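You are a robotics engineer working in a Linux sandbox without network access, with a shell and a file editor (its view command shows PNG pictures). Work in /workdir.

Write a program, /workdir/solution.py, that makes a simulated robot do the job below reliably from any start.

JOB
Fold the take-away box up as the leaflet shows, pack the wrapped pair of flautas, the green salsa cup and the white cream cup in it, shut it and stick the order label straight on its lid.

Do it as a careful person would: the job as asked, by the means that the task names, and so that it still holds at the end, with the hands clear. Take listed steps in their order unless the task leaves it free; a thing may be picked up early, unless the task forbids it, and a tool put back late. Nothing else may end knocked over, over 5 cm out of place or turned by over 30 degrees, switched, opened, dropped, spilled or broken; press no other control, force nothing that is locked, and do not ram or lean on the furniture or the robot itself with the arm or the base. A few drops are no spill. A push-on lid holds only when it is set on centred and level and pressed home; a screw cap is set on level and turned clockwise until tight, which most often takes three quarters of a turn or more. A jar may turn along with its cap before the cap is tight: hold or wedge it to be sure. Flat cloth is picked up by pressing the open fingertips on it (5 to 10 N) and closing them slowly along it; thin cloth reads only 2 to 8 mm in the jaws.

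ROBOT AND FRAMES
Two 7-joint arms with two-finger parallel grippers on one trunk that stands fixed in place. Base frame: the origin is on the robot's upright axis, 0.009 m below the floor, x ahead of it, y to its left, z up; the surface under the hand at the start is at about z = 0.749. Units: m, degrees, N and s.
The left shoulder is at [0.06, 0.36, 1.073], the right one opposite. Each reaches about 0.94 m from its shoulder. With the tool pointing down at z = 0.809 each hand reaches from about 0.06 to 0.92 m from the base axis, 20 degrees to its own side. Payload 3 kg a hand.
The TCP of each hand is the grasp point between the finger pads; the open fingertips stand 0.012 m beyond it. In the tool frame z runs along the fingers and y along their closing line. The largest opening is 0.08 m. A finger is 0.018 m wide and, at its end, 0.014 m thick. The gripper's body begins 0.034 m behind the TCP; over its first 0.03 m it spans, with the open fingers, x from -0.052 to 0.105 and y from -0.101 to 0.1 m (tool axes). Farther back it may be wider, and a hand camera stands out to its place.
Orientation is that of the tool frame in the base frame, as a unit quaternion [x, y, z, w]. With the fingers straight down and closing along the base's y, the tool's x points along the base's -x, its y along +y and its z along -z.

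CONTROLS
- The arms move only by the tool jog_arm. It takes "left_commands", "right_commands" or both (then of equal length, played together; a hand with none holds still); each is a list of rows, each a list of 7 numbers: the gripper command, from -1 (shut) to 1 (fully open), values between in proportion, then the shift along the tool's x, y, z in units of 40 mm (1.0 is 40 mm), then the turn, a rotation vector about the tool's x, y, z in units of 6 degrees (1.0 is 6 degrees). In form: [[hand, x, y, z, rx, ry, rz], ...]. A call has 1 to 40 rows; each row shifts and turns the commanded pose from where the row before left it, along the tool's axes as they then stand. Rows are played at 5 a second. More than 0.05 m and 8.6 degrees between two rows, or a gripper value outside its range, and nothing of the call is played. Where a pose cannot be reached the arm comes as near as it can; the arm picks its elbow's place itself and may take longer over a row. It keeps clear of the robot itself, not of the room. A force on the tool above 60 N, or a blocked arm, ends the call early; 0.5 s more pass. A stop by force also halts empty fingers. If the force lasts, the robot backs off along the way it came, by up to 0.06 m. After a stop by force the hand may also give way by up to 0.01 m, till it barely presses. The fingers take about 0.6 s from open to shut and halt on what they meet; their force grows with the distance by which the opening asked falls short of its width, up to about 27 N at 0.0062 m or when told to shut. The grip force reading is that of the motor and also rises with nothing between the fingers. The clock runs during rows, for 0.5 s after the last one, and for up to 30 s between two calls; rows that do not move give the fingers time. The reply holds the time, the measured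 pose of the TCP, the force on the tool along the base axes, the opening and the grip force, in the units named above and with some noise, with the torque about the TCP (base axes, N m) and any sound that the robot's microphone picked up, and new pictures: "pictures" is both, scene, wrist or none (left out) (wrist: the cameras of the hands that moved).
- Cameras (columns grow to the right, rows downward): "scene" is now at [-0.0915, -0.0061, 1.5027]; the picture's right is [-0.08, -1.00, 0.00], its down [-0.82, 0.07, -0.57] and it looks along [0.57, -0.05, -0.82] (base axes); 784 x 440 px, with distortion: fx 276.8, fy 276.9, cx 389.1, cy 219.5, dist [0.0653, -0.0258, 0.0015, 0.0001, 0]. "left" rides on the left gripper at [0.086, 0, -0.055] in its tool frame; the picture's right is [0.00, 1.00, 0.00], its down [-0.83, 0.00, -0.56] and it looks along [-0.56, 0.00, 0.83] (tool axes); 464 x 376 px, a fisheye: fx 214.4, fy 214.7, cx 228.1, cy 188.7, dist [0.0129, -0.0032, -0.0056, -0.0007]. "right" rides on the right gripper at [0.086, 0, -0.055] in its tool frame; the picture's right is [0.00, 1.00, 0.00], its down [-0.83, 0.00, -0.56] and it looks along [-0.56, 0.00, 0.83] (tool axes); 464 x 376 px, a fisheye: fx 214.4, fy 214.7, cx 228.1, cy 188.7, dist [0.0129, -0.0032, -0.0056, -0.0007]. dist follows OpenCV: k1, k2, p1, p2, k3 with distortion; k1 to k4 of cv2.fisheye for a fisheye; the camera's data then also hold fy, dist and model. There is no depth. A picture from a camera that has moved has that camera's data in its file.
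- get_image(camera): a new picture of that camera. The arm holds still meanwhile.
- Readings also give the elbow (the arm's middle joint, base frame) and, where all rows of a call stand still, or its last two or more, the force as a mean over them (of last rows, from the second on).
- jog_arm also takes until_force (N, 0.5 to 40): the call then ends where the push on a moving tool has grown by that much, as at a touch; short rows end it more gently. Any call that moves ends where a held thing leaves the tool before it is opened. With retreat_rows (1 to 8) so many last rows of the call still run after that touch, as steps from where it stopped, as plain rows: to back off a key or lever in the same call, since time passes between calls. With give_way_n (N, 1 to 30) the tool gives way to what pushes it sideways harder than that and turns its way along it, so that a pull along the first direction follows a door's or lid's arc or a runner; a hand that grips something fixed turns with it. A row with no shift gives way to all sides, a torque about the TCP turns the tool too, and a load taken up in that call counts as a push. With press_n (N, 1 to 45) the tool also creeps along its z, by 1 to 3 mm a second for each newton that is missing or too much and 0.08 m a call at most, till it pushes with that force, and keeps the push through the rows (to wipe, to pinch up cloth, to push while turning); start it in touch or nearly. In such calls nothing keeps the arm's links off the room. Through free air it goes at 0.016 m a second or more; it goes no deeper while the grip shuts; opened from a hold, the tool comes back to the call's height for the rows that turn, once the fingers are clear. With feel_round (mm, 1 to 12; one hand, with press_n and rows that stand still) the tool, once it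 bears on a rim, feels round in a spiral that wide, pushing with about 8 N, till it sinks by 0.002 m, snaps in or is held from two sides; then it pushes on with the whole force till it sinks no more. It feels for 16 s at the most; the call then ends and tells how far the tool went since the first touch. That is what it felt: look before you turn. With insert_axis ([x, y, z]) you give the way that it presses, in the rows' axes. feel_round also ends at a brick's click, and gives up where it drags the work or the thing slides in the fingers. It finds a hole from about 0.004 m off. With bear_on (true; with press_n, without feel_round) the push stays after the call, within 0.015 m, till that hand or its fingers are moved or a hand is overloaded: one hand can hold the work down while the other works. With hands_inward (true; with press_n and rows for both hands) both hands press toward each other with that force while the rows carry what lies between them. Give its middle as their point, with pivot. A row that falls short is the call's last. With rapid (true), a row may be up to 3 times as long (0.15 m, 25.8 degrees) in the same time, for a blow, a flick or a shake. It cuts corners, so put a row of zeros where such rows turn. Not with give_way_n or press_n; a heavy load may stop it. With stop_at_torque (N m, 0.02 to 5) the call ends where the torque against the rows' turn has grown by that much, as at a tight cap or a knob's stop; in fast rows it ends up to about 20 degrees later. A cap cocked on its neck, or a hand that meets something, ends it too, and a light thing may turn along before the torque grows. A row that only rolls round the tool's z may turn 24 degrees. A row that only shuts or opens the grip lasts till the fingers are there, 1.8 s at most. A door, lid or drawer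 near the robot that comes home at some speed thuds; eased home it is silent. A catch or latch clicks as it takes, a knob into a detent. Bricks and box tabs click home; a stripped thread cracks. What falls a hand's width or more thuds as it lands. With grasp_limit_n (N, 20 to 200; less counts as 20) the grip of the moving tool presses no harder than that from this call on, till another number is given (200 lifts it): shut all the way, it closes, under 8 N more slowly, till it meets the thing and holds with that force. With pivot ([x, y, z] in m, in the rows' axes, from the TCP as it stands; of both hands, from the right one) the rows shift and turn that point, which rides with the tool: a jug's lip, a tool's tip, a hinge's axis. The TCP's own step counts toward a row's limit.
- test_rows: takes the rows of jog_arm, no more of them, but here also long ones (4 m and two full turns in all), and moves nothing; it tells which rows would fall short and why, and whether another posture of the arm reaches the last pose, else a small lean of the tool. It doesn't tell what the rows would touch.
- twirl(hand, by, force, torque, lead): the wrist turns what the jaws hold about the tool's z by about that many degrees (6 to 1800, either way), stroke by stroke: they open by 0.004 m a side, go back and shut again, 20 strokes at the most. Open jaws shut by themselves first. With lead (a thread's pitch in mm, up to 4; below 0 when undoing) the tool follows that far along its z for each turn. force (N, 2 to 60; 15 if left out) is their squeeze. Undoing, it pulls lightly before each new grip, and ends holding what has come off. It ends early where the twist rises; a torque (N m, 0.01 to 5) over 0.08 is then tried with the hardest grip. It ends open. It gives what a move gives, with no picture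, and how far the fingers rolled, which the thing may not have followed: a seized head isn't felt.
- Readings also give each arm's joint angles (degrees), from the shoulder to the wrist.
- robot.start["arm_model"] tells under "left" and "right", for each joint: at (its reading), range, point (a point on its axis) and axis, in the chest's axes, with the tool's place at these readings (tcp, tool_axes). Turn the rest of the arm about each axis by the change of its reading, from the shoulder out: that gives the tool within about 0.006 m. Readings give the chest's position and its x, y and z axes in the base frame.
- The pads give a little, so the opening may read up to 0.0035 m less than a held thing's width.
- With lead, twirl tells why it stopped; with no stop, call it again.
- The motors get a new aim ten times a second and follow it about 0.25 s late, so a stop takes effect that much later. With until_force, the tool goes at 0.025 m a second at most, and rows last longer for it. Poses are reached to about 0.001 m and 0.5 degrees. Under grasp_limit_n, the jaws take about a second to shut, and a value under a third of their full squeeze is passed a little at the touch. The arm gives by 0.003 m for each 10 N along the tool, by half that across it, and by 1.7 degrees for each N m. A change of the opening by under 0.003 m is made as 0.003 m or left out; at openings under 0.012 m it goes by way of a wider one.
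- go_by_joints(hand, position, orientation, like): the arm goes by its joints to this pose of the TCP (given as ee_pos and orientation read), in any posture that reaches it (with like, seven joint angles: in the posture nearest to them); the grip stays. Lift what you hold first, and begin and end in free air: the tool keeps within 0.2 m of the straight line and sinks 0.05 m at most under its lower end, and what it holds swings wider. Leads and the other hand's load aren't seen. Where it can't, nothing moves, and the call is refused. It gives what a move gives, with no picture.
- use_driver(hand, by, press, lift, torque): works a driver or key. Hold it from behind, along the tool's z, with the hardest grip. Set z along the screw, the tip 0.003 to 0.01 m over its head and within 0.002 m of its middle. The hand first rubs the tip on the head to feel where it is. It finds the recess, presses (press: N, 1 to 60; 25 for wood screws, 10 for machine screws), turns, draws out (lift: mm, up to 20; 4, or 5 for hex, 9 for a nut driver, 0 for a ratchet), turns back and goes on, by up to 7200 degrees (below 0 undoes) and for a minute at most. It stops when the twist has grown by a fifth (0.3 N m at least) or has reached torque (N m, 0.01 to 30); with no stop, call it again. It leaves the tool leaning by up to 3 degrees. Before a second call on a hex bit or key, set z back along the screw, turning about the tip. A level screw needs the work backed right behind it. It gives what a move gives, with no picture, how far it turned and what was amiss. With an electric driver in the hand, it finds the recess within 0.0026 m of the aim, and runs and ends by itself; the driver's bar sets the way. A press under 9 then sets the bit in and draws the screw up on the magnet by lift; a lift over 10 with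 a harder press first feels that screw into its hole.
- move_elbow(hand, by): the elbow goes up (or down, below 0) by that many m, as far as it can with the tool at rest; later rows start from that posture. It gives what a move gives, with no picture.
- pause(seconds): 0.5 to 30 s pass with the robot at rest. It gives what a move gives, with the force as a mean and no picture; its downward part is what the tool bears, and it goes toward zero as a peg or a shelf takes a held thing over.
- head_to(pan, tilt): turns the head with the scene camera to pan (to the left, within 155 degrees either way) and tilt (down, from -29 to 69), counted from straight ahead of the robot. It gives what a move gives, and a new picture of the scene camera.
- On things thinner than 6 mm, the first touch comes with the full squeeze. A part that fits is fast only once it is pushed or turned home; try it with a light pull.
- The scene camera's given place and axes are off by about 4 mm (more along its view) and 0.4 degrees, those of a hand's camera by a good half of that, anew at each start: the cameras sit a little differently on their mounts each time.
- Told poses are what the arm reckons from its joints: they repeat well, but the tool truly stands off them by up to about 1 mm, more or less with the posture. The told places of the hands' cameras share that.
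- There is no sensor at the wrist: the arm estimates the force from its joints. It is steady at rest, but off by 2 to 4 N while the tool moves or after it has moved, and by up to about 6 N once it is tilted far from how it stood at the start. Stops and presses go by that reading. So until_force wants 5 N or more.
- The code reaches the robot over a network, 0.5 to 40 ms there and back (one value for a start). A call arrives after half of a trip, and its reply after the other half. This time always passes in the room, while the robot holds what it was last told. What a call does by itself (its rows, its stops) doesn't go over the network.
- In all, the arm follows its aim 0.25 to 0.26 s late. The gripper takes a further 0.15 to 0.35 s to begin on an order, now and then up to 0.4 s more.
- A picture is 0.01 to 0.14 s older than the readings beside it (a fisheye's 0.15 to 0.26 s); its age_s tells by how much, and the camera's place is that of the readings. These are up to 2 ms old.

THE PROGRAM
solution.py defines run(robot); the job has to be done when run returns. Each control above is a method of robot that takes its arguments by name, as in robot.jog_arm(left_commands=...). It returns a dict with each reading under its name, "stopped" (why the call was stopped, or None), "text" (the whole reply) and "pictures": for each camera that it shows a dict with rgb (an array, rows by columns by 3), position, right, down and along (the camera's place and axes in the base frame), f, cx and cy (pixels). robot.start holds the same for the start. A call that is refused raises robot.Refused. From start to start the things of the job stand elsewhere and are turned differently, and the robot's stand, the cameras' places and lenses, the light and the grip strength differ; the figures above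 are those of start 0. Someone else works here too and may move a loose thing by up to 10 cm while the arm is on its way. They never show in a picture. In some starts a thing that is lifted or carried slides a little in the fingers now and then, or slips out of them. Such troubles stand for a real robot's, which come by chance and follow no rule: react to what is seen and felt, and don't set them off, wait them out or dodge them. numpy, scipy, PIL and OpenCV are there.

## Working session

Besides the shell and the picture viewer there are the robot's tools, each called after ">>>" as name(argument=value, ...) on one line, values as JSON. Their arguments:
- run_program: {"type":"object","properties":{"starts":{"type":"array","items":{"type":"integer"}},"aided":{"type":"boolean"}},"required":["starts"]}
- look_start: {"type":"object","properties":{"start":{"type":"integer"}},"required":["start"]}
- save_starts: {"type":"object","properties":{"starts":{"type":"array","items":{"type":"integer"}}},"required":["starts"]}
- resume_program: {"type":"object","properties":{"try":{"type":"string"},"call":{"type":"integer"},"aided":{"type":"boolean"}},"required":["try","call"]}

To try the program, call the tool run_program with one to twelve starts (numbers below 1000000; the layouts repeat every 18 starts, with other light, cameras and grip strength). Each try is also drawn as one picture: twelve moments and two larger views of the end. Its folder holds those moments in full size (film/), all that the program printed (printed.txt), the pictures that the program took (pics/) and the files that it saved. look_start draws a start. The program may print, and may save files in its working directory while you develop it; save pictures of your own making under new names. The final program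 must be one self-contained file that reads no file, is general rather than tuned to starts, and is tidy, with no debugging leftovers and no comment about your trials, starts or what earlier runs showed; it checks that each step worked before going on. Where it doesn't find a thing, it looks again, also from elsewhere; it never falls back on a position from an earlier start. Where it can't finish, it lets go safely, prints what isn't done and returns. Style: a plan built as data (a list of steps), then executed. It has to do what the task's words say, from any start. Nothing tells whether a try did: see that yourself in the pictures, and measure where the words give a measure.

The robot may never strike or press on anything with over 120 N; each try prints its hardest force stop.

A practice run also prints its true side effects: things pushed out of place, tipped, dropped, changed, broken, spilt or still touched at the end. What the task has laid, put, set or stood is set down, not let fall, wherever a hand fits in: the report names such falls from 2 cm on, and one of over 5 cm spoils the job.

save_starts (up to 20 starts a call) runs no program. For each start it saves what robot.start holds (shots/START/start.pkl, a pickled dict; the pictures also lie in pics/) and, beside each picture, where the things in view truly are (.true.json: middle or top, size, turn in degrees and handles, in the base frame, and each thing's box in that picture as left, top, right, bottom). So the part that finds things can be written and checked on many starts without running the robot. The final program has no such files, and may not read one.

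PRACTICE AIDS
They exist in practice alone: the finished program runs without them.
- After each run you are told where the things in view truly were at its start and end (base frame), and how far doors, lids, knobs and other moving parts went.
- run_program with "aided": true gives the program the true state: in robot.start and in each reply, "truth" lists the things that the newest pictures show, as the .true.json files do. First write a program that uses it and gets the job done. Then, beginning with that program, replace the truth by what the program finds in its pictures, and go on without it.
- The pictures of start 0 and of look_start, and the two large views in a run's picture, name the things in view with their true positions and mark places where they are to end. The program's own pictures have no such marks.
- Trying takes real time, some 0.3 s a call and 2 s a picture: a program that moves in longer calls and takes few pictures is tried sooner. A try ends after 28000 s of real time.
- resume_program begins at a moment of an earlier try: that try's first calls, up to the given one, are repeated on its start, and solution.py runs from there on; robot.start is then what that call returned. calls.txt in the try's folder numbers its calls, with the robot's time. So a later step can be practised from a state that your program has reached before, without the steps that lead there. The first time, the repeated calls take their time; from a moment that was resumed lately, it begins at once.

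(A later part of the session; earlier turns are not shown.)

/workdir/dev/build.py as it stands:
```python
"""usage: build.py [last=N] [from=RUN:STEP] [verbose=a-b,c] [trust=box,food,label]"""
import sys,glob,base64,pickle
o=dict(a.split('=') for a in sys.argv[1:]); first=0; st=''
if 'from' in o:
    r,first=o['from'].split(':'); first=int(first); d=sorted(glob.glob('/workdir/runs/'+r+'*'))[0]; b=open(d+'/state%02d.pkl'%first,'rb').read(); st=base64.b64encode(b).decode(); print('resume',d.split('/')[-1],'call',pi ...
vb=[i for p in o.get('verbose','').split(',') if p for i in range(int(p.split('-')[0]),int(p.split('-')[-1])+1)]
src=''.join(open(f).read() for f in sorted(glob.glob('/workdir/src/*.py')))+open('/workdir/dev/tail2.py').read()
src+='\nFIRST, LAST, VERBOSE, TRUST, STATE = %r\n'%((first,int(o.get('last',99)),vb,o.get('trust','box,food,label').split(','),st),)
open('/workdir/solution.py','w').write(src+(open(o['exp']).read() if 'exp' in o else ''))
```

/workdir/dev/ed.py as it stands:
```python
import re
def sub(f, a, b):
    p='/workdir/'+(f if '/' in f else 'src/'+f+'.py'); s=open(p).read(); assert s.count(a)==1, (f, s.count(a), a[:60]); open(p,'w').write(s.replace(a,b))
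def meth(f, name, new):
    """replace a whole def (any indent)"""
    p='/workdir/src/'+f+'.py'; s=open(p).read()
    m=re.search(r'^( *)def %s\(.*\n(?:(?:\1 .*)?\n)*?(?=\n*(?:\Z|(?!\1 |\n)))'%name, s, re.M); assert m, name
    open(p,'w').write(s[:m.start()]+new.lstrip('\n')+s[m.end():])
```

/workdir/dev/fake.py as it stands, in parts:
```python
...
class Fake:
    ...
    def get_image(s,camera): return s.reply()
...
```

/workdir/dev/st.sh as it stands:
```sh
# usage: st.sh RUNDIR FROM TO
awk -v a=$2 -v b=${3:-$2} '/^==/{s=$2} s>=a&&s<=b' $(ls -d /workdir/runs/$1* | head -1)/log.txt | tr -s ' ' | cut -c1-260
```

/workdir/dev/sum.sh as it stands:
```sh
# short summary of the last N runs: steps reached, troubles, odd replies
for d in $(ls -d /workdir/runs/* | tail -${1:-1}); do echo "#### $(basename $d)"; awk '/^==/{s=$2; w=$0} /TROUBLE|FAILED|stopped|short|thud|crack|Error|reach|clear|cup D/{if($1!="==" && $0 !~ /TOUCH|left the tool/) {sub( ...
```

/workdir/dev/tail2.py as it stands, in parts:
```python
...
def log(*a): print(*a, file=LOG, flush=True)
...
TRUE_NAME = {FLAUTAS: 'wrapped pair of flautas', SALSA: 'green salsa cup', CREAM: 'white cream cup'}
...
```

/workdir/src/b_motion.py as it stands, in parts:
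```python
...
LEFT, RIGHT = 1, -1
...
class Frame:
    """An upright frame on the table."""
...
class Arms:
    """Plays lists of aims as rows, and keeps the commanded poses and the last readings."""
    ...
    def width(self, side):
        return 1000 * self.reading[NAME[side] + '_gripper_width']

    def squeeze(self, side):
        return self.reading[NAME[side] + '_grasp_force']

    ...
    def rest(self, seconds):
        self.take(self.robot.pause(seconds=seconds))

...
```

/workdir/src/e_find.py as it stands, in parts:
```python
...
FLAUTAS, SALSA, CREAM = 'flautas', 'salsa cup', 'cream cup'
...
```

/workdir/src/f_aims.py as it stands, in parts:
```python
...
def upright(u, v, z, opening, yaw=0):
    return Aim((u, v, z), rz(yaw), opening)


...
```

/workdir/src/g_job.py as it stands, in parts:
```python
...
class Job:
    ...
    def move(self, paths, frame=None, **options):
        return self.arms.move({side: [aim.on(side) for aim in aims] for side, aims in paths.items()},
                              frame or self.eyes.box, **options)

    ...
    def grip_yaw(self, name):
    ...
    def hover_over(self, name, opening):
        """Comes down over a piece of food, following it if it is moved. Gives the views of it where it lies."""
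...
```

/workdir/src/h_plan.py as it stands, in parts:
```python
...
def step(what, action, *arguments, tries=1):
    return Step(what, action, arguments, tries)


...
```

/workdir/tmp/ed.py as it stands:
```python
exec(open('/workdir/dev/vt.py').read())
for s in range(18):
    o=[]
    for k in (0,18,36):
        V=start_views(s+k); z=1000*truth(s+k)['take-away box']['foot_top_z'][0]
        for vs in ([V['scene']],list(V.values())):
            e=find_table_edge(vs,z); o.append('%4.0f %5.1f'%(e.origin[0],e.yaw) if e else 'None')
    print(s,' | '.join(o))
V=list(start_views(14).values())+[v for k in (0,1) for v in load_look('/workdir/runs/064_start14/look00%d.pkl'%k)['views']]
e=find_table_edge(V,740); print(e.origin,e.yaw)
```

>>> run_program(starts=[1,2,3,4,5,6,7,13], aided=true)

```text
start 1: the program ran to its end; ended at 211 s after 126 calls; force stops 1, the hardest at 67 N; side effects: order box right side is still touched; order box right inner is still touched; order box left inner is still touched; picture: runs/076_start1/film.png
truly, at the start (base frame, m): take-away box middle [0.5, -0.256, 0.743], turned -62.0 degrees; wrapped pair of flautas middle [0.57, 0.17, 0.762], turned -91.0 degrees; take-away box inside top [0.504, -0.255, 0.744], turned -62.0 degrees; green salsa cup middle [0.477, 0.214, 0.762], turned -91.0 degrees; white cream cup middle [0.475, 0.13, 0.762], turned -91.0 degrees; order label middle [0.431, -0.565, 0.817], turned -98.0 degrees; pink prep board middle [0.516, 0.171, 0.745], turned -91.0 degrees; take-away box front wall middle [0.418, -0.3, 0.743], turned to 0.0 degrees (shut 90.0, open 0.0); take-away box right front ear middle [0.476, -0.407, 0.743], turned to -0.0 degrees (shut 90.0, open 0.0); take-away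 box left lid wing middle [0.613, -0.073, 0.743], turned to 0.0 degrees (shut 90.0, open 0.0); take-away box right outer wall middle [0.561, -0.372, 0.743], turned to 0.0 degrees (shut 90.0, open 0.0); label feeder middle [0.456, -0.568, 0.779], turned -98.0 degrees; take-away box left front ear middle [0.362, -0.191, 0.743], turned to -0.0 degrees (shut 90.0, open 0.0); take-away box left back ear middle [0.525, -0.105, 0.743], turned to 0.0 degrees (shut 90.0, open 0.0); take-away box right wall top middle [0.577, -0.402, 0.743], turned to 0.0 degrees (shut 90.0, open 0.0); take-away box left inner wall middle [0.408, -0.08, 0.743], turned to 0.0 degrees (shut 90.0, open 0.0)
truly, at the end (base frame, m): take-away box middle [0.43, -0.218, 0.747], turned -91.0 degrees; wrapped pair of flautas middle [0.57, 0.17, 0.762], turned -91.0 degrees; take-away box inside top [0.434, -0.218, 0.748], turned -91.0 degrees; green salsa cup middle [0.477, 0.214, 0.762], turned -91.0 degrees; white cream cup middle [0.475, 0.13, 0.762], turned -91.0 degrees; order label middle [0.431, -0.565, 0.817], turned -98.0 degrees; take-away box right inner wall middle [0.429, -0.308, 0.782], turned to 89.1 degrees (shut 90.0, open 0.0); take-away box right outer wall middle [0.429, -0.315, 0.782], turned to 89.6 degrees (shut 90.0, open 0.0); take-away box left inner wall middle [0.432, -0.051, 0.817], turned to -3.0 degrees (shut 90.0, open 0.0); take-away box right front ear middle [0.392, -0.311, 0.782], turned to 89.5 degrees (shut 90.0, open 0.0); take-away box right wall top middle [0.429, -0.31, 0.813], turned to 91.3 degrees (shut 90.0, open 0.0); take-away box left wall top middle [0.432, -0.076, 0.793], turned to -1.6 degrees (shut 90.0, open 0.0); take-away box right back ear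 middle [0.465, -0.312, 0.782], turned to 89.5 degrees (shut 90.0, open 0.0); take-away box left outer wall middle [0.431, -0.099, 0.767], turned to 51.2 degrees (shut 90.0, open 0.0); take-away box left front ear middle [0.394, -0.118, 0.775], turned to 83.2 degrees (shut 90.0, open 0.0); take-away box left back ear middle [0.468, -0.119, 0.775], turned to 83.7 degrees (shut 90.0, open 0.0)
truly, parts that move: take-away box front wall turns from 90 (shut) to 0 (open) degrees: 0 at the start, -12.7 to 91.2 on the way, 85.7 at the end; take-away box right front ear turns from 90 (shut) to 0 (open) degrees: -0 at the start, -0 to 140.9 on the way, 89.5 at the end; take-away box left lid wing turns from 90 (shut) to 0 (open) degrees: 0 at the start, -4.9 to 0.4 on the way, -1.3 at the end; take-away box right outer wall turns from 90 (shut) to 0 (open) degrees: 0 at the start, -0.5 to 91 on the way, 89.6 at the end; take-away box left front ear turns from 90 (shut) to 0 (open) degrees: -0 at the start, -0 to 137.4 on the way, 83.2 at the end; take-away box left back ear turns from 90 (shut) to 0 (open) degrees: 0 at the start, 0 to 137.6 on the way, 83.7 at the end; take-away box right wall top turns from 90 (shut) to 0 (open) degrees: 0 at the start, 0 to 99.4 on the way, 91.3 at the end; take-away box left inner wall turns from 90 (shut) to 0 (open) degrees: 0 at the start, -3 to 10.1 on the way, -3 at the end
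Trying to stand the left side: stopped in row 6 (left hand): the force on the tool passed its limit at 67 N (the readings are from after the stop); the commanded pose is now the measured one

start 2: the program ran to its end; ended at 598 s after 376 calls; force stops 0; side effects: none; picture: runs/076_start2/film.png
truly, at the start (base frame, m): take-away box middle [0.484, -0.249, 0.751], turned -120.0 degrees; wrapped pair of flautas middle [0.453, 0.158, 0.77], turned 64.0 degrees; take-away box inside top [0.487, -0.251, 0.753], turned -120.0 degrees; green salsa cup middle [0.526, 0.074, 0.769], turned 64.0 degrees; white cream cup middle [0.563, 0.151, 0.769], turned 64.0 degrees; order label middle [0.526, -0.589, 0.825], turned -68.0 degrees; take-away box right wall top middle [0.4, -0.391, 0.751], turned to 0.0 degrees (shut 90.0, open 0.0); take-away box right back ear middle [0.501, -0.401, 0.751], turned to 0.0 degrees (shut 90.0, open 0.0); take-away box right outer wall middle [0.418, -0.361, 0.751], turned to 0.0 degrees (shut 90.0, open 0.0); take-away box right inner wall middle [0.383, -0.42, 0.751], turned to 0.0 degrees (shut 90.0, open 0.0); take-away box right lid wing middle [0.588, -0.438, 0.751], turned to 0.0 degrees (shut 90.0, open 0.0); label feeder middle [0.55, -0.579, 0.787], turned -68.0 degrees; take-away box right front ear middle [0.343, -0.308, 0.751], turned to -0.0 degrees (shut 90.0, open 0.0); take-away box back wall middle [0.564, -0.296, 0.751], turned to -0.0 degrees (shut 90.0, open 0.0); take-away box lid middle [0.643, -0.342, 0.751], turned to 0.0 degrees (shut 90.0, open 0.0); take-away box front wall middle [0.404, -0.202, 0.751], turned to 0.0 degrees (shut 90.0, open 0.0)
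truly, at the end (base frame, m): order label middle [0.446, -0.167, 0.814], turned -91.0 degrees; take-away box lid middle [0.446, -0.13, 0.812], turned to 91.3 degrees (shut 90.0, open 0.0); take-away box left wall top middle [0.445, -0.035, 0.814], turned to 89.1 degrees (shut 90.0, open 0.0); take-away box left lid wing middle [0.446, -0.043, 0.789], turned to 89.0 degrees (shut 90.0, open 0.0); take-away box left inner wall middle [0.445, -0.039, 0.784], turned to 90.3 degrees (shut 90.0, open 0.0); take-away box left outer wall middle [0.445, -0.032, 0.783], turned to 89.6 degrees (shut 90.0, open 0.0); take-away box tuck flap middle [0.387, -0.13, 0.782], turned to 88.2 degrees (shut 90.0, open 0.0); take-away box front wall middle [0.383, -0.13, 0.783], turned to 89.4 degrees (shut 90.0, open 0.0); take-away box back wall middle [0.506, -0.13, 0.783], turned to 90.7 degrees (shut 90.0, open 0.0); take-away box right wall top middle [0.445, -0.226, 0.814], turned to 89.1 degrees (shut 90.0, open 0.0); take-away box right lid wing middle [0.446, -0.218, 0.789], turned to 89.0 degrees (shut 90.0, open 0.0); take-away box right outer wall middle [0.445, -0.229, 0.783], turned to 89.6 degrees (shut 90.0, open 0.0); take-away box right inner wall middle [0.445, -0.222, 0.784], turned to 90.2 degrees (shut 90.0, open 0.0); pink prep board middle [0.506, 0.133, 0.754], turned 64.0 degrees; label feeder middle [0.55, -0.579, 0.787], turned -67.0 degrees
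truly, parts that move: take-away box right wall top turns from 90 (shut) to 0 (open) degrees: 0 at the start, 0 to 99.3 on the way, 89.1 at the end; take-away box right back ear turns from 90 (shut) to 0 (open) degrees: 0 at the start, 0 to 130.7 on the way, 89.5 at the end; take-away box right outer wall turns from 90 (shut) to 0 (open) degrees: 0 at the start, 0 to 90.7 on the way, 89.6 at the end; take-away box right inner wall turns from 90 (shut) to 0 (open) degrees: 0 at the start, 0 to 105.9 on the way, 90.2 at the end; take-away box right lid wing turns from 90 (shut) to 0 (open) degrees: 0 at the start, 0 to 145.2 on the way, 89 at the end; take-away box right front ear turns from 90 (shut) to 0 (open) degrees: -0 at the start, -0 to 140.9 on the way, 89.5 at the end; take-away box back wall turns from 90 (shut) to 0 (open) degrees: -0 at the start, -0 to 136.3 on the way, 90.7 at the end; take-away box lid turns from 90 (shut) to 0 (open) degrees: 0 at the start, -99.6 to 91.5 on the way, 91.3 at the end

start 3: the program ran to its end; ended at 517 s after 329 calls; force stops 1, the hardest at 67 N; side effects: order label is still touched; order box right dust is still touched; picture: runs/076_start3/film.png
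truly, at the start (base frame, m): take-away box middle [0.405, -0.004, 0.738], turned -112.0 degrees; wrapped pair of flautas middle [0.313, 0.335, 0.758], turned 85.0 degrees; take-away box inside top [0.408, -0.006, 0.74], turned -112.0 degrees; green salsa cup middle [0.408, 0.286, 0.757], turned 85.0 degrees; white cream cup middle [0.415, 0.367, 0.757], turned 85.0 degrees; order label middle [0.51, -0.446, 0.812], turned -47.0 degrees; take-away box tuck flap middle [0.657, -0.106, 0.738], turned to -0.0 degrees (shut 90.0, open 0.0); take-away box left inner wall middle [0.479, 0.181, 0.738], turned to 0.0 degrees (shut 90.0, open 0.0); take-away box left wall top middle [0.466, 0.149, 0.738], turned to 0.0 degrees (shut 90.0, open 0.0); pink prep board middle [0.37, 0.33, 0.741], turned 85.0 degrees; take-away box lid middle [0.576, -0.073, 0.738], turned to -0.0 degrees (shut 90.0, open 0.0); take-away box right lid wing middle [0.535, -0.176, 0.738], turned to 0.0 degrees (shut 90.0, open 0.0); take-away box left outer wall middle [0.453, 0.117, 0.738], turned to 0.0 degrees (shut 90.0, open 0.0); take-away box left front ear middle [0.365, 0.144, 0.738], turned to -0.0 degrees (shut 90.0, open 0.0); take-away box left back ear middle [0.535, 0.075, 0.738], turned to 0.0 degrees (shut 90.0, open 0.0); striped tortilla cloth middle [0.578, 0.501, 0.755], its own corners [[0.688, 0.477, 0.741], [0.628, 0.551, 0.743], [0.534, 0.468, 0.744], [0.616, 0.501, 0.759]], 19% lying open
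truly, at the end (base frame, m): take-away box middle [0.44, 0.005, 0.738], turned -86.0 degrees; wrapped pair of flautas middle [0.469, 0.009, 0.753], turned 95.0 degrees; take-away box inside top [0.444, 0.006, 0.74], turned -86.0 degrees; green salsa cup middle [0.42, -0.052, 0.752], turned 156.0 degrees; white cream cup middle [0.415, 0.033, 0.752], turned 121.0 degrees; order label middle [0.452, -0.028, 0.826], turned -83.0 degrees; take-away box lid middle [0.536, 0.011, 0.849], turned to -37.1 degrees (shut 90.0, open 0.0); take-away box right lid wing middle [0.524, -0.083, 0.864], turned to 74.1 degrees (shut 90.0, open 0.0); take-away box right wall top middle [0.446, -0.09, 0.801], turned to 85.3 degrees (shut 90.0, open 0.0); take-away box tuck flap middle [0.549, 0.012, 0.915], turned to 87.8 degrees (shut 90.0, open 0.0); take-away box right front ear middle [0.412, -0.092, 0.768], turned to 89.5 degrees (shut 90.0, open 0.0); take-away box right inner wall middle [0.446, -0.086, 0.771], turned to 94.0 degrees (shut 90.0, open 0.0); take-away box right outer wall middle [0.446, -0.093, 0.77], turned to 89.6 degrees (shut 90.0, open 0.0); take-away box back wall middle [0.501, 0.009, 0.77], turned to 90.9 degrees (shut 90.0, open 0.0); take-away box front wall middle [0.378, 0.001, 0.769], turned to 89.6 degrees (shut 90.0, open 0.0); take-away box left lid wing middle [0.512, 0.101, 0.864], turned to 79.9 degrees (shut 90.0, open 0.0)
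truly, parts that move: take-away box tuck flap turns from 90 (shut) to 0 (open) degrees: -0 at the start, -0 to 148.2 on the way, 87.8 at the end; take-away box left inner wall turns from 90 (shut) to 0 (open) degrees: 0 at the start, 0 to 105.3 on the way, 88.6 at the end; take-away box left wall top turns from 90 (shut) to 0 (open) degrees: 0 at the start, 0 to 99.1 on the way, 90.8 at the end; take-away box lid turns from 90 (shut) to 0 (open) degrees: -0 at the start, -100.5 to 2.1 on the way, -37.1 at the end; take-away box right lid wing turns from 90 (shut) to 0 (open) degrees: 0 at the start, 0 to 144.2 on the way, 74.1 at the end; take-away box left outer wall turns from 90 (shut) to 0 (open) degrees: 0 at the start, -0.1 to 90.4 on the way, 89.6 at the end; take-away box left front ear turns from 90 (shut) to 0 (open) degrees: -0 at the start, -0 to 139.3 on the way, 89.5 at the end; take-away box left back ear turns from 90 (shut) to 0 (open) degrees: 0 at the start, 0 to 140.1 on the way, 89.6 at the end
Trying to lay the label: stopped in row 3 (left hand): the force on the tool passed its limit at 67 N (the readings are from after the stop); the commanded pose is now the measured one

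start 4: the program ran to its end; ended at 580 s after 375 calls; force stops 0; side effects: none; picture: runs/076_start4/film.png
truly, at the start (base frame, m): take-away box middle [0.425, -0.015, 0.746], turned -76.0 degrees; wrapped pair of flautas middle [0.558, 0.384, 0.766], turned -82.0 degrees; take-away box inside top [0.429, -0.014, 0.747], turned -76.0 degrees; green salsa cup middle [0.46, 0.411, 0.765], turned -82.0 degrees; white cream cup middle [0.47, 0.332, 0.765], turned -82.0 degrees; order label middle [0.485, -0.372, 0.819], turned -89.0 degrees; pink prep board middle [0.504, 0.377, 0.748], turned -82.0 degrees; striped tortilla cloth middle [0.73, 0.521, 0.762], its own corners [[0.833, 0.476, 0.748], [0.788, 0.56, 0.751], [0.68, 0.497, 0.752], [0.767, 0.514, 0.767]], 19% lying open; take-away box right lid wing middle [0.632, -0.078, 0.746], turned to 0.0 degrees (shut 90.0, open 0.0); take-away box right back ear middle [0.544, -0.112, 0.746], turned to 0.0 degrees (shut 90.0, open 0.0); box leaflet middle [0.891, -0.002, 0.877], turned -90.0 degrees; label feeder middle [0.511, -0.372, 0.782], turned -89.0 degrees; take-away box left inner wall middle [0.377, 0.178, 0.746], turned to 0.0 degrees (shut 90.0, open 0.0); take-away box right inner wall middle [0.473, -0.209, 0.746], turned to 0.0 degrees (shut 90.0, open 0.0); take-away box right wall top middle [0.465, -0.175, 0.746], turned to 0.0 degrees (shut 90.0, open 0.0); take-away box right outer wall middle [0.456, -0.141, 0.746], turned to 0.0 degrees (shut 90.0, open 0.0)
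truly, at the end (base frame, m): green salsa cup middle [0.418, 0.056, 0.759], turned -30.0 degrees; order label middle [0.445, 0.077, 0.815], turned -93.0 degrees; take-away box lid middle [0.446, 0.115, 0.813], turned to 84.7 degrees (shut 90.0, open 0.0); take-away box left wall top middle [0.45, 0.21, 0.809], turned to 90.6 degrees (shut 90.0, open 0.0); take-away box left lid wing middle [0.447, 0.202, 0.79], turned to 88.9 degrees (shut 90.0, open 0.0); take-away box tuck flap middle [0.387, 0.117, 0.79], turned to 94.4 degrees (shut 90.0, open 0.0); take-away box left outer wall middle [0.45, 0.213, 0.777], turned to 89.6 degrees (shut 90.0, open 0.0); take-away box back wall middle [0.506, 0.112, 0.777], turned to 90.8 degrees (shut 90.0, open 0.0); take-away box front wall middle [0.384, 0.117, 0.777], turned to 89.3 degrees (shut 90.0, open 0.0); take-away box right wall top middle [0.441, 0.019, 0.809], turned to 88.1 degrees (shut 90.0, open 0.0); take-away box right lid wing middle [0.439, 0.027, 0.79], turned to 88.9 degrees (shut 90.0, open 0.0); take-away box right outer wall middle [0.441, 0.016, 0.777], turned to 89.6 degrees (shut 90.0, open 0.0); pink prep board middle [0.504, 0.377, 0.748], turned -82.0 degrees; label feeder middle [0.511, -0.372, 0.782], turned -89.0 degrees
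truly, parts that move: take-away box right lid wing turns from 90 (shut) to 0 (open) degrees: 0 at the start, -0.9 to 146.3 on the way, 88.9 at the end; take-away box right back ear turns from 90 (shut) to 0 (open) degrees: 0 at the start, -0.1 to 131.5 on the way, 89.5 at the end; take-away box left inner wall turns from 90 (shut) to 0 (open) degrees: 0 at the start, 0 to 113.2 on the way, 88.7 at the end; take-away box right inner wall turns from 90 (shut) to 0 (open) degrees: 0 at the start, 0 to 110.9 on the way, 91.3 at the end; take-away box right wall top turns from 90 (shut) to 0 (open) degrees: 0 at the start, 0 to 99.1 on the way, 88.1 at the end; take-away box right outer wall turns from 90 (shut) to 0 (open) degrees: 0 at the start, 0 to 91 on the way, 89.6 at the end; take-away box left back ear turns from 90 (shut) to 0 (open) degrees: 0 at the start, 0 to 142.6 on the way, 89.6 at the end; take-away box left lid wing turns from 90 (shut) to 0 (open) degrees: 0 at the start, -5.5 to 145.2 on the way, 88.9 at the end

start 5: the program ran to its end; ended at 138 s after 84 calls; force stops 1, the hardest at 60 N; side effects: order box front is still touched; order box right roll is still touched; picture: runs/076_start5/film.png
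truly, at the start (base frame, m): take-away box middle [0.393, -0.104, 0.746], turned -121.0 degrees; wrapped pair of flautas middle [0.416, 0.273, 0.766], turned 8.0 degrees; take-away box inside top [0.396, -0.106, 0.748], turned -121.0 degrees; green salsa cup middle [0.389, 0.175, 0.766], turned 8.0 degrees; white cream cup middle [0.469, 0.186, 0.766], turned 8.0 degrees; order label middle [0.417, -0.53, 0.82], turned -77.0 degrees; take-away box right lid wing middle [0.495, -0.294, 0.746], turned to 0.0 degrees (shut 90.0, open 0.0); take-away box tuck flap middle [0.626, -0.244, 0.746], turned to -0.0 degrees (shut 90.0, open 0.0); take-away box lid middle [0.551, -0.199, 0.746], turned to -0.0 degrees (shut 90.0, open 0.0); label feeder middle [0.443, -0.524, 0.782], turned -77.0 degrees; take-away box right back ear middle [0.408, -0.256, 0.746], turned to 0.0 degrees (shut 90.0, open 0.0); take-away box left inner wall middle [0.495, 0.067, 0.746], turned to 0.0 degrees (shut 90.0, open 0.0); striped tortilla cloth middle [0.602, 0.394, 0.763], its own corners [[0.71, 0.364, 0.749], [0.654, 0.441, 0.752], [0.556, 0.364, 0.752], [0.64, 0.392, 0.767]], 19% lying open; pink prep board middle [0.423, 0.22, 0.749], turned 8.0 degrees; take-away box left wall top middle [0.477, 0.037, 0.746], turned to 0.0 degrees (shut 90.0, open 0.0); take-away box back wall middle [0.473, -0.152, 0.746], turned to -0.0 degrees (shut 90.0, open 0.0)
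truly, at the end (base frame, m): take-away box middle [0.45, -0.123, 0.747], turned -90.0 degrees; wrapped pair of flautas middle [0.416, 0.273, 0.766], turned 8.0 degrees; take-away box inside top [0.454, -0.123, 0.748], turned -90.0 degrees; green salsa cup middle [0.389, 0.175, 0.766], turned 8.0 degrees; white cream cup middle [0.469, 0.186, 0.766], turned 8.0 degrees; order label middle [0.417, -0.53, 0.82], turned -77.0 degrees; take-away box right back ear middle [0.503, -0.223, 0.786], turned to 78.5 degrees (shut 90.0, open 0.0); take-away box left front ear middle [0.388, 0.0, 0.778], turned to 0.1 degrees (shut 90.0, open 0.0); take-away box right wall top middle [0.45, -0.241, 0.81], turned to 33.2 degrees (shut 90.0, open 0.0); take-away box right outer wall middle [0.45, -0.232, 0.777], turned to 70.1 degrees (shut 90.0, open 0.0); take-away box right inner wall middle [0.45, -0.225, 0.839], turned to 18.0 degrees (shut 90.0, open 0.0); take-away box front wall middle [0.388, -0.122, 0.779], turned to 88.8 degrees (shut 90.0, open 0.0); take-away box right lid wing middle [0.573, -0.233, 0.854], turned to 0.3 degrees (shut 90.0, open 0.0); take-away box left outer wall middle [0.45, 0.007, 0.747], turned to 0.4 degrees (shut 90.0, open 0.0); take-away box right front ear middle [0.415, -0.218, 0.778], turned to 87.9 degrees (shut 90.0, open 0.0); take-away box left wall top middle [0.45, 0.042, 0.747], turned to 1.2 degrees (shut 90.0, open 0.0)
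truly, parts that move: take-away box right lid wing turns from 90 (shut) to 0 (open) degrees: 0 at the start, 0 to 0.3 on the way, 0.3 at the end; take-away box tuck flap turns from 90 (shut) to 0 (open) degrees: -0 at the start, -0 to -0 on the way, -0 at the end; take-away box lid turns from 90 (shut) to 0 (open) degrees: -0 at the start, -0 to 0.6 on the way, 0.6 at the end; take-away box right back ear turns from 90 (shut) to 0 (open) degrees: 0 at the start, 0 to 131.2 on the way, 78.5 at the end; take-away box left inner wall turns from 90 (shut) to 0 (open) degrees: 0 at the start, 0 to 4.3 on the way, 1.3 at the end; take-away box left wall top turns from 90 (shut) to 0 (open) degrees: 0 at the start, 0 to 4.9 on the way, 1.2 at the end; take-away box back wall turns from 90 (shut) to 0 (open) degrees: -0 at the start, -0 to 130.5 on the way, 60.9 at the end; take-away box left front ear turns from 90 (shut) to 0 (open) degrees: -0 at the start, -0 to 0.2 on the way, 0.1 at the end
Trying to square the right side: stopped in row 9 (right hand): the force on the tool passed its limit at 60 N (the readings are from after the stop); the commanded pose is now the measured one

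start 6: the program ran to its end; ended at 143 s after 88 calls; force stops 1, the hardest at 68 N; side effects: order box front is still touched; order box right roll is still touched; order box right inner is still touched; picture: runs/076_start6/film.png
truly, at the start (base frame, m): take-away box middle [0.438, -0.119, 0.732], turned -45.0 degrees; wrapped pair of flautas middle [0.424, 0.421, 0.753], turned -25.0 degrees; take-away box inside top [0.44, -0.116, 0.734], turned -45.0 degrees; green salsa cup middle [0.352, 0.355, 0.752], turned -25.0 degrees; white cream cup middle [0.421, 0.323, 0.752], turned -25.0 degrees; order label middle [0.381, -0.426, 0.806], turned -105.0 degrees; take-away box right back ear middle [0.589, -0.139, 0.732], turned to 0.0 degrees (shut 90.0, open 0.0); take-away box right lid wing middle [0.646, -0.064, 0.732], turned to 0.0 degrees (shut 90.0, open 0.0); take-away box right wall top middle [0.555, -0.235, 0.732], turned to 0.0 degrees (shut 90.0, open 0.0); take-away box right outer wall middle [0.53, -0.21, 0.732], turned to 0.0 degrees (shut 90.0, open 0.0); box leaflet middle [0.855, -0.06, 0.864], turned -82.0 degrees; take-away box right inner wall middle [0.579, -0.259, 0.732], turned to 0.0 degrees (shut 90.0, open 0.0); take-away box back wall middle [0.503, -0.052, 0.732], turned to -0.0 degrees (shut 90.0, open 0.0); take-away box lid middle [0.567, 0.013, 0.732], turned to 0.0 degrees (shut 90.0, open 0.0); take-away box tuck flap middle [0.629, 0.075, 0.732], turned to -0.0 degrees (shut 90.0, open 0.0); pink prep board middle [0.402, 0.373, 0.735], turned -25.0 degrees
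truly, at the end (base frame, m): take-away box middle [0.442, 0.002, 0.733], turned -85.0 degrees; wrapped pair of flautas middle [0.424, 0.421, 0.753], turned -25.0 degrees; take-away box inside top [0.446, 0.002, 0.734], turned -85.0 degrees; green salsa cup middle [0.352, 0.355, 0.752], turned -25.0 degrees; order label middle [0.381, -0.426, 0.806], turned -105.0 degrees; take-away box right wall top middle [0.45, -0.093, 0.798], turned to 46.0 degrees (shut 90.0, open 0.0); take-away box left front ear middle [0.37, 0.119, 0.763], turned to 0.1 degrees (shut 90.0, open 0.0); take-away box right outer wall middle [0.45, -0.096, 0.764], turned to 90.4 degrees (shut 90.0, open 0.0); take-away box right inner wall middle [0.447, -0.063, 0.813], turned to 18.9 degrees (shut 90.0, open 0.0); take-away box right front ear middle [0.415, -0.096, 0.763], turned to 90.1 degrees (shut 90.0, open 0.0); take-away box right back ear middle [0.493, -0.086, 0.769], turned to 96.0 degrees (shut 90.0, open 0.0); take-away box front wall middle [0.38, -0.003, 0.764], turned to 88.6 degrees (shut 90.0, open 0.0); take-away box left outer wall middle [0.431, 0.131, 0.733], turned to 0.6 degrees (shut 90.0, open 0.0); take-away box right lid wing middle [0.54, -0.1, 0.853], turned to 18.9 degrees (shut 90.0, open 0.0); take-away box left wall top middle [0.428, 0.166, 0.734], turned to 1.2 degrees (shut 90.0, open 0.0); take-away box left back ear middle [0.501, 0.13, 0.762], turned to 0.1 degrees (shut 90.0, open 0.0)
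truly, parts that move: take-away box right back ear turns from 90 (shut) to 0 (open) degrees: 0 at the start, 0 to 130.4 on the way, 96 at the end; take-away box right lid wing turns from 90 (shut) to 0 (open) degrees: 0 at the start, -0.3 to 18.9 on the way, 18.9 at the end; take-away box right wall top turns from 90 (shut) to 0 (open) degrees: 0 at the start, 0 to 46 on the way, 46 at the end; take-away box right outer wall turns from 90 (shut) to 0 (open) degrees: 0 at the start, 0 to 91 on the way, 90.4 at the end; take-away box right inner wall turns from 90 (shut) to 0 (open) degrees: 0 at the start, 0 to 38 on the way, 18.9 at the end; take-away box back wall turns from 90 (shut) to 0 (open) degrees: -0 at the start, -0 to 134.5 on the way, 67.1 at the end; take-away box lid turns from 90 (shut) to 0 (open) degrees: 0 at the start, 0 to 0.4 on the way, 0.4 at the end; take-away box tuck flap turns from 90 (shut) to 0 (open) degrees: -0 at the start, -0 to 1.3 on the way, 1.3 at the end
Trying to lock the right side: stopped in row 10 (right hand): the force on the tool passed its limit at 68 N (the readings are from after the stop); the commanded pose is now the measured one

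start 7: the program ran to its end; ended at 599 s after 383 calls; force stops 0; side effects: none; picture: runs/076_start7/film.png
truly, at the start (base frame, m): take-away box middle [0.571, -0.103, 0.742], turned -148.0 degrees; wrapped pair of flautas middle [0.519, 0.273, 0.761], turned 2.0 degrees; take-away box inside top [0.573, -0.106, 0.743], turned -148.0 degrees; green salsa cup middle [0.48, 0.174, 0.761], turned 2.0 degrees; white cream cup middle [0.565, 0.177, 0.761], turned 2.0 degrees; order label middle [0.439, -0.562, 0.815], turned -115.0 degrees; pink prep board middle [0.521, 0.217, 0.744], turned 2.0 degrees; take-away box lid middle [0.668, -0.26, 0.742], turned to 0.0 degrees (shut 90.0, open 0.0); take-away box back wall middle [0.62, -0.182, 0.742], turned to -0.0 degrees (shut 90.0, open 0.0); take-away box right lid wing middle [0.574, -0.318, 0.742], turned to 0.0 degrees (shut 90.0, open 0.0); take-away box right back ear middle [0.515, -0.245, 0.742], turned to 0.0 degrees (shut 90.0, open 0.0); take-away box tuck flap middle [0.714, -0.335, 0.742], turned to -0.0 degrees (shut 90.0, open 0.0); take-away box left front ear middle [0.627, 0.04, 0.742], turned to -0.0 degrees (shut 90.0, open 0.0); take-away box left lid wing middle [0.762, -0.203, 0.742], turned to 0.0 degrees (shut 90.0, open 0.0); take-away box right outer wall middle [0.46, -0.171, 0.742], turned to 0.0 degrees (shut 90.0, open 0.0); take-away box left back ear middle [0.723, -0.117, 0.742], turned to 0.0 degrees (shut 90.0, open 0.0)
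truly, at the end (base frame, m): order label middle [0.478, -0.059, 0.808], turned -93.0 degrees; take-away box lid middle [0.474, -0.022, 0.807], turned to 87.0 degrees (shut 90.0, open 0.0); take-away box left wall top middle [0.475, 0.073, 0.805], turned to 89.4 degrees (shut 90.0, open 0.0); take-away box left lid wing middle [0.474, 0.065, 0.783], turned to 88.9 degrees (shut 90.0, open 0.0); take-away box left inner wall middle [0.475, 0.069, 0.774], turned to 90.0 degrees (shut 90.0, open 0.0); take-away box tuck flap middle [0.414, -0.021, 0.781], turned to 92.5 degrees (shut 90.0, open 0.0); take-away box left outer wall middle [0.475, 0.076, 0.773], turned to 89.6 degrees (shut 90.0, open 0.0); take-away box front wall middle [0.411, -0.021, 0.773], turned to 89.4 degrees (shut 90.0, open 0.0); take-away box back wall middle [0.534, -0.023, 0.773], turned to 91.0 degrees (shut 90.0, open 0.0); take-away box right wall top middle [0.472, -0.118, 0.805], turned to 80.7 degrees (shut 90.0, open 0.0); take-away box right lid wing middle [0.471, -0.11, 0.783], turned to 89.0 degrees (shut 90.0, open 0.0); take-away box right outer wall middle [0.472, -0.121, 0.773], turned to 89.6 degrees (shut 90.0, open 0.0); take-away box right inner wall middle [0.472, -0.114, 0.775], turned to 98.5 degrees (shut 90.0, open 0.0); pink prep board middle [0.521, 0.217, 0.744], turned 2.0 degrees; label feeder middle [0.462, -0.573, 0.778], turned -115.0 degrees
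truly, parts that move: take-away box lid turns from 90 (shut) to 0 (open) degrees: 0 at the start, -99.7 to 91.5 on the way, 87 at the end; take-away box back wall turns from 90 (shut) to 0 (open) degrees: -0 at the start, -0 to 134.9 on the way, 91 at the end; take-away box right lid wing turns from 90 (shut) to 0 (open) degrees: 0 at the start, 0 to 147.4 on the way, 89 at the end; take-away box right back ear turns from 90 (shut) to 0 (open) degrees: 0 at the start, 0 to 132.3 on the way, 89.6 at the end; take-away box tuck flap turns from 90 (shut) to 0 (open) degrees: -0 at the start, -0 to 145.2 on the way, 92.5 at the end; take-away box left front ear turns from 90 (shut) to 0 (open) degrees: -0 at the start, -0 to 135.3 on the way, 89.5 at the end; take-away box left lid wing turns from 90 (shut) to 0 (open) degrees: 0 at the start, -5.7 to 146.9 on the way, 88.9 at the end; take-away box right outer wall turns from 90 (shut) to 0 (open) degrees: 0 at the start, 0 to 91 on the way, 89.6 at the end
Trying to pack the salsa cup: the box has been moved

start 13: the program ran to its end; ended at 577 s after 378 calls; force stops 0; side effects: order salsa broken; picture: runs/076_start13/film.png
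truly, at the start (base frame, m): take-away box middle [0.533, 0.114, 0.746], turned -134.0 degrees; wrapped pair of flautas middle [0.5, 0.517, 0.765], turned -22.0 degrees; take-away box inside top [0.536, 0.111, 0.748], turned -134.0 degrees; green salsa cup middle [0.428, 0.447, 0.765], turned -22.0 degrees; white cream cup middle [0.502, 0.417, 0.765], turned -22.0 degrees; order label middle [0.533, -0.37, 0.82], turned -63.0 degrees; take-away box right back ear middle [0.515, -0.038, 0.746], turned to 0.0 degrees (shut 90.0, open 0.0); take-away box right outer wall middle [0.443, 0.02, 0.746], turned to 0.0 degrees (shut 90.0, open 0.0); take-away box back wall middle [0.6, 0.05, 0.746], turned to -0.0 degrees (shut 90.0, open 0.0); take-away box right wall top middle [0.419, -0.006, 0.746], turned to 0.0 degrees (shut 90.0, open 0.0); take-away box right lid wing middle [0.591, -0.094, 0.746], turned to 0.0 degrees (shut 90.0, open 0.0); pink prep board middle [0.48, 0.468, 0.749], turned -22.0 degrees; take-away box right inner wall middle [0.396, -0.03, 0.746], turned to 0.0 degrees (shut 90.0, open 0.0); take-away box lid middle [0.666, -0.013, 0.746], turned to 0.0 degrees (shut 90.0, open 0.0); take-away box right front ear middle [0.382, 0.088, 0.746], turned to -0.0 degrees (shut 90.0, open 0.0); take-away box front wall middle [0.466, 0.178, 0.746], turned to 0.0 degrees (shut 90.0, open 0.0)
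truly, at the end (base frame, m): order label middle [0.455, -0.011, 0.809], turned -91.0 degrees; take-away box lid middle [0.455, 0.023, 0.807], turned to 91.5 degrees (shut 90.0, open 0.0); take-away box left wall top middle [0.454, 0.118, 0.81], turned to 90.3 degrees (shut 90.0, open 0.0); take-away box left lid wing middle [0.455, 0.11, 0.784], turned to 89.1 degrees (shut 90.0, open 0.0); take-away box left inner wall middle [0.454, 0.114, 0.778], turned to 89.0 degrees (shut 90.0, open 0.0); take-away box left outer wall middle [0.454, 0.121, 0.778], turned to 89.6 degrees (shut 90.0, open 0.0); take-away box tuck flap middle [0.396, 0.023, 0.777], turned to 88.1 degrees (shut 90.0, open 0.0); take-away box front wall middle [0.392, 0.023, 0.778], turned to 89.4 degrees (shut 90.0, open 0.0); take-away box back wall middle [0.515, 0.022, 0.778], turned to 90.7 degrees (shut 90.0, open 0.0); take-away box right wall top middle [0.454, -0.073, 0.81], turned to 89.6 degrees (shut 90.0, open 0.0); take-away box right lid wing middle [0.455, -0.065, 0.784], turned to 89.0 degrees (shut 90.0, open 0.0); take-away box right inner wall middle [0.454, -0.069, 0.779], turned to 89.7 degrees (shut 90.0, open 0.0); take-away box right outer wall middle [0.454, -0.076, 0.778], turned to 89.6 degrees (shut 90.0, open 0.0); label feeder middle [0.557, -0.358, 0.782], turned -63.0 degrees; pink prep board middle [0.48, 0.468, 0.749], turned -22.0 degrees
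truly, parts that move: take-away box right back ear turns from 90 (shut) to 0 (open) degrees: 0 at the start, 0 to 130.8 on the way, 89.5 at the end; take-away box right outer wall turns from 90 (shut) to 0 (open) degrees: 0 at the start, -0.3 to 91 on the way, 89.6 at the end; take-away box back wall turns from 90 (shut) to 0 (open) degrees: -0 at the start, -0 to 134.9 on the way, 90.7 at the end; take-away box right wall top turns from 90 (shut) to 0 (open) degrees: 0 at the start, 0 to 98.9 on the way, 89.6 at the end; take-away box right lid wing turns from 90 (shut) to 0 (open) degrees: 0 at the start, -0.1 to 144.2 on the way, 89 at the end; take-away box right inner wall turns from 90 (shut) to 0 (open) degrees: 0 at the start, 0 to 109.9 on the way, 89.7 at the end; take-away box lid turns from 90 (shut) to 0 (open) degrees: 0 at the start, -100.2 to 91.5 on the way, 91.5 at the end; take-away box right front ear turns from 90 (shut) to 0 (open) degrees: -0 at the start, -0 to 142.4 on the way, 89.5 at the end
```

```bash
cd /workdir && sh dev/sum.sh 8
```

```text
#### 076_start1
11: t199 L[-5 98 99] d[1 39 -9] w7.8 left SHORT: row 3 (row 3: the arm would meet the other arm; short by 0.006 m and 2.0 degrees) 
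11: t200 L[-9 100 100] d[4 53 -17] w45.9 left SHORT: row 1 (row 1: the arm would meet the other arm; short by 0.006 m and 0.0 degrees) 
11: t201 L[-9 60 82] d[4 92 2] w45.9 left SHORT: row 1 (row 1: the arm would meet the other arm; short by 0.012 m and 4.0 degrees) 
12: t210 L[-9 100 37] d[5 46 27] w45.9 stopped in row 6 (left hand): the force on the tool passed its limit at 67 N (the readings are from after the stop); the commanded pose is now the measure
12:TROUBLE stopped in row 6 (left hand): the force on the tool passed its limit at 67 N (the readings are from after the stop); the commanded pose is now the measured one
== 12 stand the left side @120
#### 076_start13
7: t144 R[-9 -93 46] d[-1 -2 5] w46.4 F[-0 -5 6] right SHORT: row 20 (row 20: the arm would meet the other arm; short by 0.002 m and 3.0 degrees) 
26: cup D 51.1 52.0 2
27: cup D 51.4 52.0 2
END box[-1 1 1] y-0 t0 BW=91 L=92 TF=88 flaut[33 -2 16] y-0 t0 salsa[-24 -55 15] y-82 t0 cream[-22 30 15] y-82 t0 label[0 -33 64] y-1 t2
#### 076_start2
26: cup D 56.1 57.0 2
27: cup D 56.4 57.0 2
END box[-0 1 1] y-0 t0 BW=91 L=91 TF=88 flaut[31 -3 16] y-0 t0 salsa[-26 -56 15] y53 t0 cream[-26 27 15] y8 t0 label[1 -36 64] y-1 t2
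#### 076_start3
25: t339 L[0 0 110] d[-0 4 2] w69.9 left SHORT: row 12 (row 12: joint 4 at its end (1 is at the shoulder); short by 0.004 m and 2.0 degrees) 
25: t349 L[0 0 100] d[0 2 -17] w48.1 g8 left SHORT: row 5 (row 5: joint 4 at its end (1 is at the shoulder); short by 0.016 m and 0.0 degrees) 
26: cup D 50.0 50.0 2
27: cup D 50.4 50.0 2
31: t477 R[-42 -92 92] d[1 -1 -21] w25.5 right SHORT: row 3 (row 3: the arm would meet the other arm; short by 0.02 m and 0.0 degrees) 
31: t479 R[-20 -205 170] d[-21 113 -100] w80.0 right SHORT: row 1 (row 1: the arm would meet the other arm; short by 0.039 m and 6.0 degrees) 
31: t484 L[22 10 82] d[34 1 50] w59.3 g16 F[10 3 12] left SHORT: row 7 (row 7: the arm would meet the other arm; short by 0.006 m and 1.0 degrees) 
31: t485 L[12 10 65] d[43 1 67] w80.0 F[4 4 14] left SHORT: row 1 (row 1: the arm would meet the other arm; short by 0.006 m and 2.0 degrees) 
31: t486 L[12 10 105] d[43 1 27] w80.0 F[4 4 14] left SHORT: row 1 (row 1: the arm would meet the other arm; short by 0.007 m and 1.0 degrees) 
33: t516 L[50 -36 72] d[7 -12 45] w35.5 stopped in row 3 (left hand): the force on the tool passed its limit at 67 N (the readings are from after the stop); the commanded pose is now the measur
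33:TROUBLE stopped in row 3 (left hand): the force on the tool passed its limit at 67 N (the readings are from after the stop); the commanded pose is now the measured one
== 33 lay the label @317
#### 076_start4
26: cup D 52.0 52.0 2
27: cup D 51.9 52.0 2
END box[-0 1 2] y-0 t0 BW=91 L=85 RWT=88 TF=94 flaut[32 -11 16] y-0 t0 salsa[-25 -59 15] y63 t0 cream[-27 22 15] y37 t0 label[1 -37 71] y-0 t4
#### 076_start5
7: t137 R[-18 -102 50] d[37 -14 16] w80.0 stopped in row 9 (right hand): the force on the tool passed its limit at 60 N (the readings are from after the stop); the commanded pose is now the me
7:TROUBLE stopped in row 9 (right hand): the force on the tool passed its limit at 60 N (the readings are from after the stop); the commanded pose is now the measured one
== 7 square the right side @78
#### 076_start6
7: t138 R[-9 -93 46] d[-8 -10 -1] w45.8 F[-0 -8 4] right SHORT: row 3 (row 3: joint 6 at its end (1 is at the shoulder); short by 0.003 m and 7.0 degrees) 
8: t142 R[-9 -94 25] d[15 -15 31] w43.0 F[-1 -2 6] stopped in row 10 (right hand): the force on the tool passed its limit at 68 N (the readings are from after the stop); the commanded pose is 
8:TROUBLE stopped in row 10 (right hand): the force on the tool passed its limit at 68 N (the readings are from after the stop); the commanded pose is now the measured one
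== 8 lock the right side @84
#### 076_start7
26: cup D 51.9 51.0 2
26:TROUBLE the box has been moved
27: cup D 52.2 51.0 2
END box[0 0 2] y0 t0 BW=91 L=87 RIW=98 RWT=81 TF=92 flaut[31 -0 16] y-1 t0 salsa[-23 -54 16] y-61 t0 cream[-23 31 16] y-57 t0 label[6 -37 68] y-2 t2
```

```bash
cd /workdir
sh dev/st.sh 076_start13 26 27 | grep -E ' g[0-9]|heard| 15\]| 22\]' | cut -c1-90; for s in 2 3 4 7; do sh dev/st.sh 076_start$s 25 27 | grep -E ' g[0-9]' | sed 's/L\[[^]]*\]//; s/d\[[^]]*\]//; s/left.*//' | tr -s ' ' | tr '\n' ',' ; echo; done
```

```text
 t370 L[0 0 15] w69.1 
 t373 L[0 0 15] w47.0 
 t375 L[0 0 15] w45.1 g4 
 t377 L[0 0 100] w45.1 g4 
 t381 L[-24 -30 100] w45.1 g4 
 t384 L[-24 -30 32] w45.1 g4 
 t385 L[-24 -30 22] w45.1 g4 
 t387 L[-24 -30 22] w56.2 
 t392 L[-24 -10 22] w12.4 
 look 28 left box[1 1 1] y0 t0 BW=90 L=-58 LLW=81 RLW=80 flaut[34 -1 16] y0 t0 salsa[-23 -
 look 29 left box[1 1 1] y0 t0 BW=90 L=-58 RLW=80 flaut[34 -1 16] y0 t0 salsa[-23 -55 15] 
 look 30 left box[1 1 1] y0 t0 BW=90 L=-58 RLW=80 flaut[34 -1 16] y0 t0 salsa[-23 -55 15] 
 look 31 left box[1 1 1] y0 t0 BW=90 RLW=80 flaut[34 -1 16] y0 t0 salsa[-23 -55 15] y-81 t
 t408 L[0 0 15] w69.1 
 t409 L[0 0 15] w48.3 g6 
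 t411 L[0 0 100] w48.3 g5 
 t414 L[-24 30 100] w48.3 g5 
 look 32 right box[1 1 1] y0 t0 BW=90 L=-58 LLW=81 flaut[34 -1 16] y0 t0 salsa[-23 -55 15]
 t417 L[-24 30 32] w48.3 g5 
 t418 L[-24 30 22] w48.3 g6 
 t420 L[-24 30 22] w56.2 
 look 33 left box[1 1 1] y0 t0 BW=90 L=-58 LLW=81 RLW=80 flaut[34 -1 16] y0 t0 salsa[-23 -
 t347 w47.0 g7 , t349 w47.0 g7 , t352 w47.0 g7 , t355 w47.0 g7 , t356 w47.0 g7 , t388 w54.0 g10 , t389 w54.0 g10 , t394 w54.0 g10 F[1 5 -2] , t397 w54.0 g10 , t398 w54.0 g10 , t424 w54.3 g8 , t426 w54.3 g8 , t429 w54.3 g8 , t432 w54.3 g8 , t433 w54.3 g8 ,
 t347 w48.1 g8 , t349 w48.1 g8 , t352 w48.1 g8 , t355 w48.1 g8 , t356 w48.1 g9 , t387 w47.9 g8 , t388 w47.7 g7 , t392 w47.7 g8 , t395 w47.7 g7 , t396 w47.7 g8 , t422 w47.9 g6 , t423 w47.9 g5 , t426 w47.9 g6 , t429 w47.9 g6 , t430 w47.9 g6 ,
 t331 w46.8 g8 , t332 w46.8 g8 , t336 w46.8 g8 , t339 w46.8 g8 , t340 w46.8 g8 , t370 w49.9 g10 , t372 w49.9 g10 , t375 w49.9 g10 , t378 w49.9 g10 , t379 w49.9 g10 , t404 w49.9 g10 , t406 w49.9 g9 , t409 w49.9 g10 , t412 w49.9 g10 , t413 w49.9 g10 ,
 t343 w46.6 g10 , t344 w46.6 g10 , t348 w46.6 g10 , t352 w46.6 g10 , t354 w46.6 g10 , t385 w49.2 g8 , t387 w49.2 g8 , t390 w49.2 g8 , t394 w49.2 g7 , t397 w49.2 g7 , t400 w49.2 g7 , t401 w49.2 g7 , t426 w49.3 g6 , t428 w49.3 g7 , t430 w49.3 g6 , t433 w49.3 g7 , t434 w49.3 g7 ,
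```

```bash
cd /workdir && cat > tmp/e77.py <<'E'

import time
def curve(job):
    A,E,R=job.arms,job.eyes,job.robot
    for name,ds in ((SALSA,(-1,-3.5,-4.5)),(CREAM,(-1,-1.5,-2))):
        job.hover_over(name,80)
        t=R.all[TRUE_NAME[name]]; D=1000*t['size'][1]; spot=Frame(*E.food[name].origin[:2],1000*t['foot_top_z'][0],job.grip_yaw(name))
        go=lambda z,w,**k: Arms.move(A,{LEFT:[upright(0,0,z,w)]},spot,**k)
        go(15,D+14,speed=60)
        for d in ds:
            go(16.5,D+12,wait=2); t0=A.reading['t']; go(15,D+d); out=['%.2f:%.1f/%.1f'%(A.reading['t']-t0,A.width(LEFT)-D,A.squeeze(LEFT))]
            for k in range(16):
                time.sleep(0.04 if k<12 else 0.3); r=R.test_rows(left_commands=[[0]*7])
                if 'left_grasp_force' not in r: r=R.get_image(camera='right')
                if 'left_grasp_force' not in r: log('CURVE',list(r),r['text'][:300]); return
                out.append('%.2f:%.1f/%.0f'%(r['t']-t0,1000*r['left_gripper_width']-D,r['left_grasp_force']))
            A.rest(0.5); log('CURVE',name,d,' '.join(out),'crack' in A.reading['text'])
        go(15,76,wait=3); go(80,76)
PLAN=[PLAN[0],step('curve',curve)]
E
python dev/build.py exp=tmp/e77.py
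```

```text
(no output)
```

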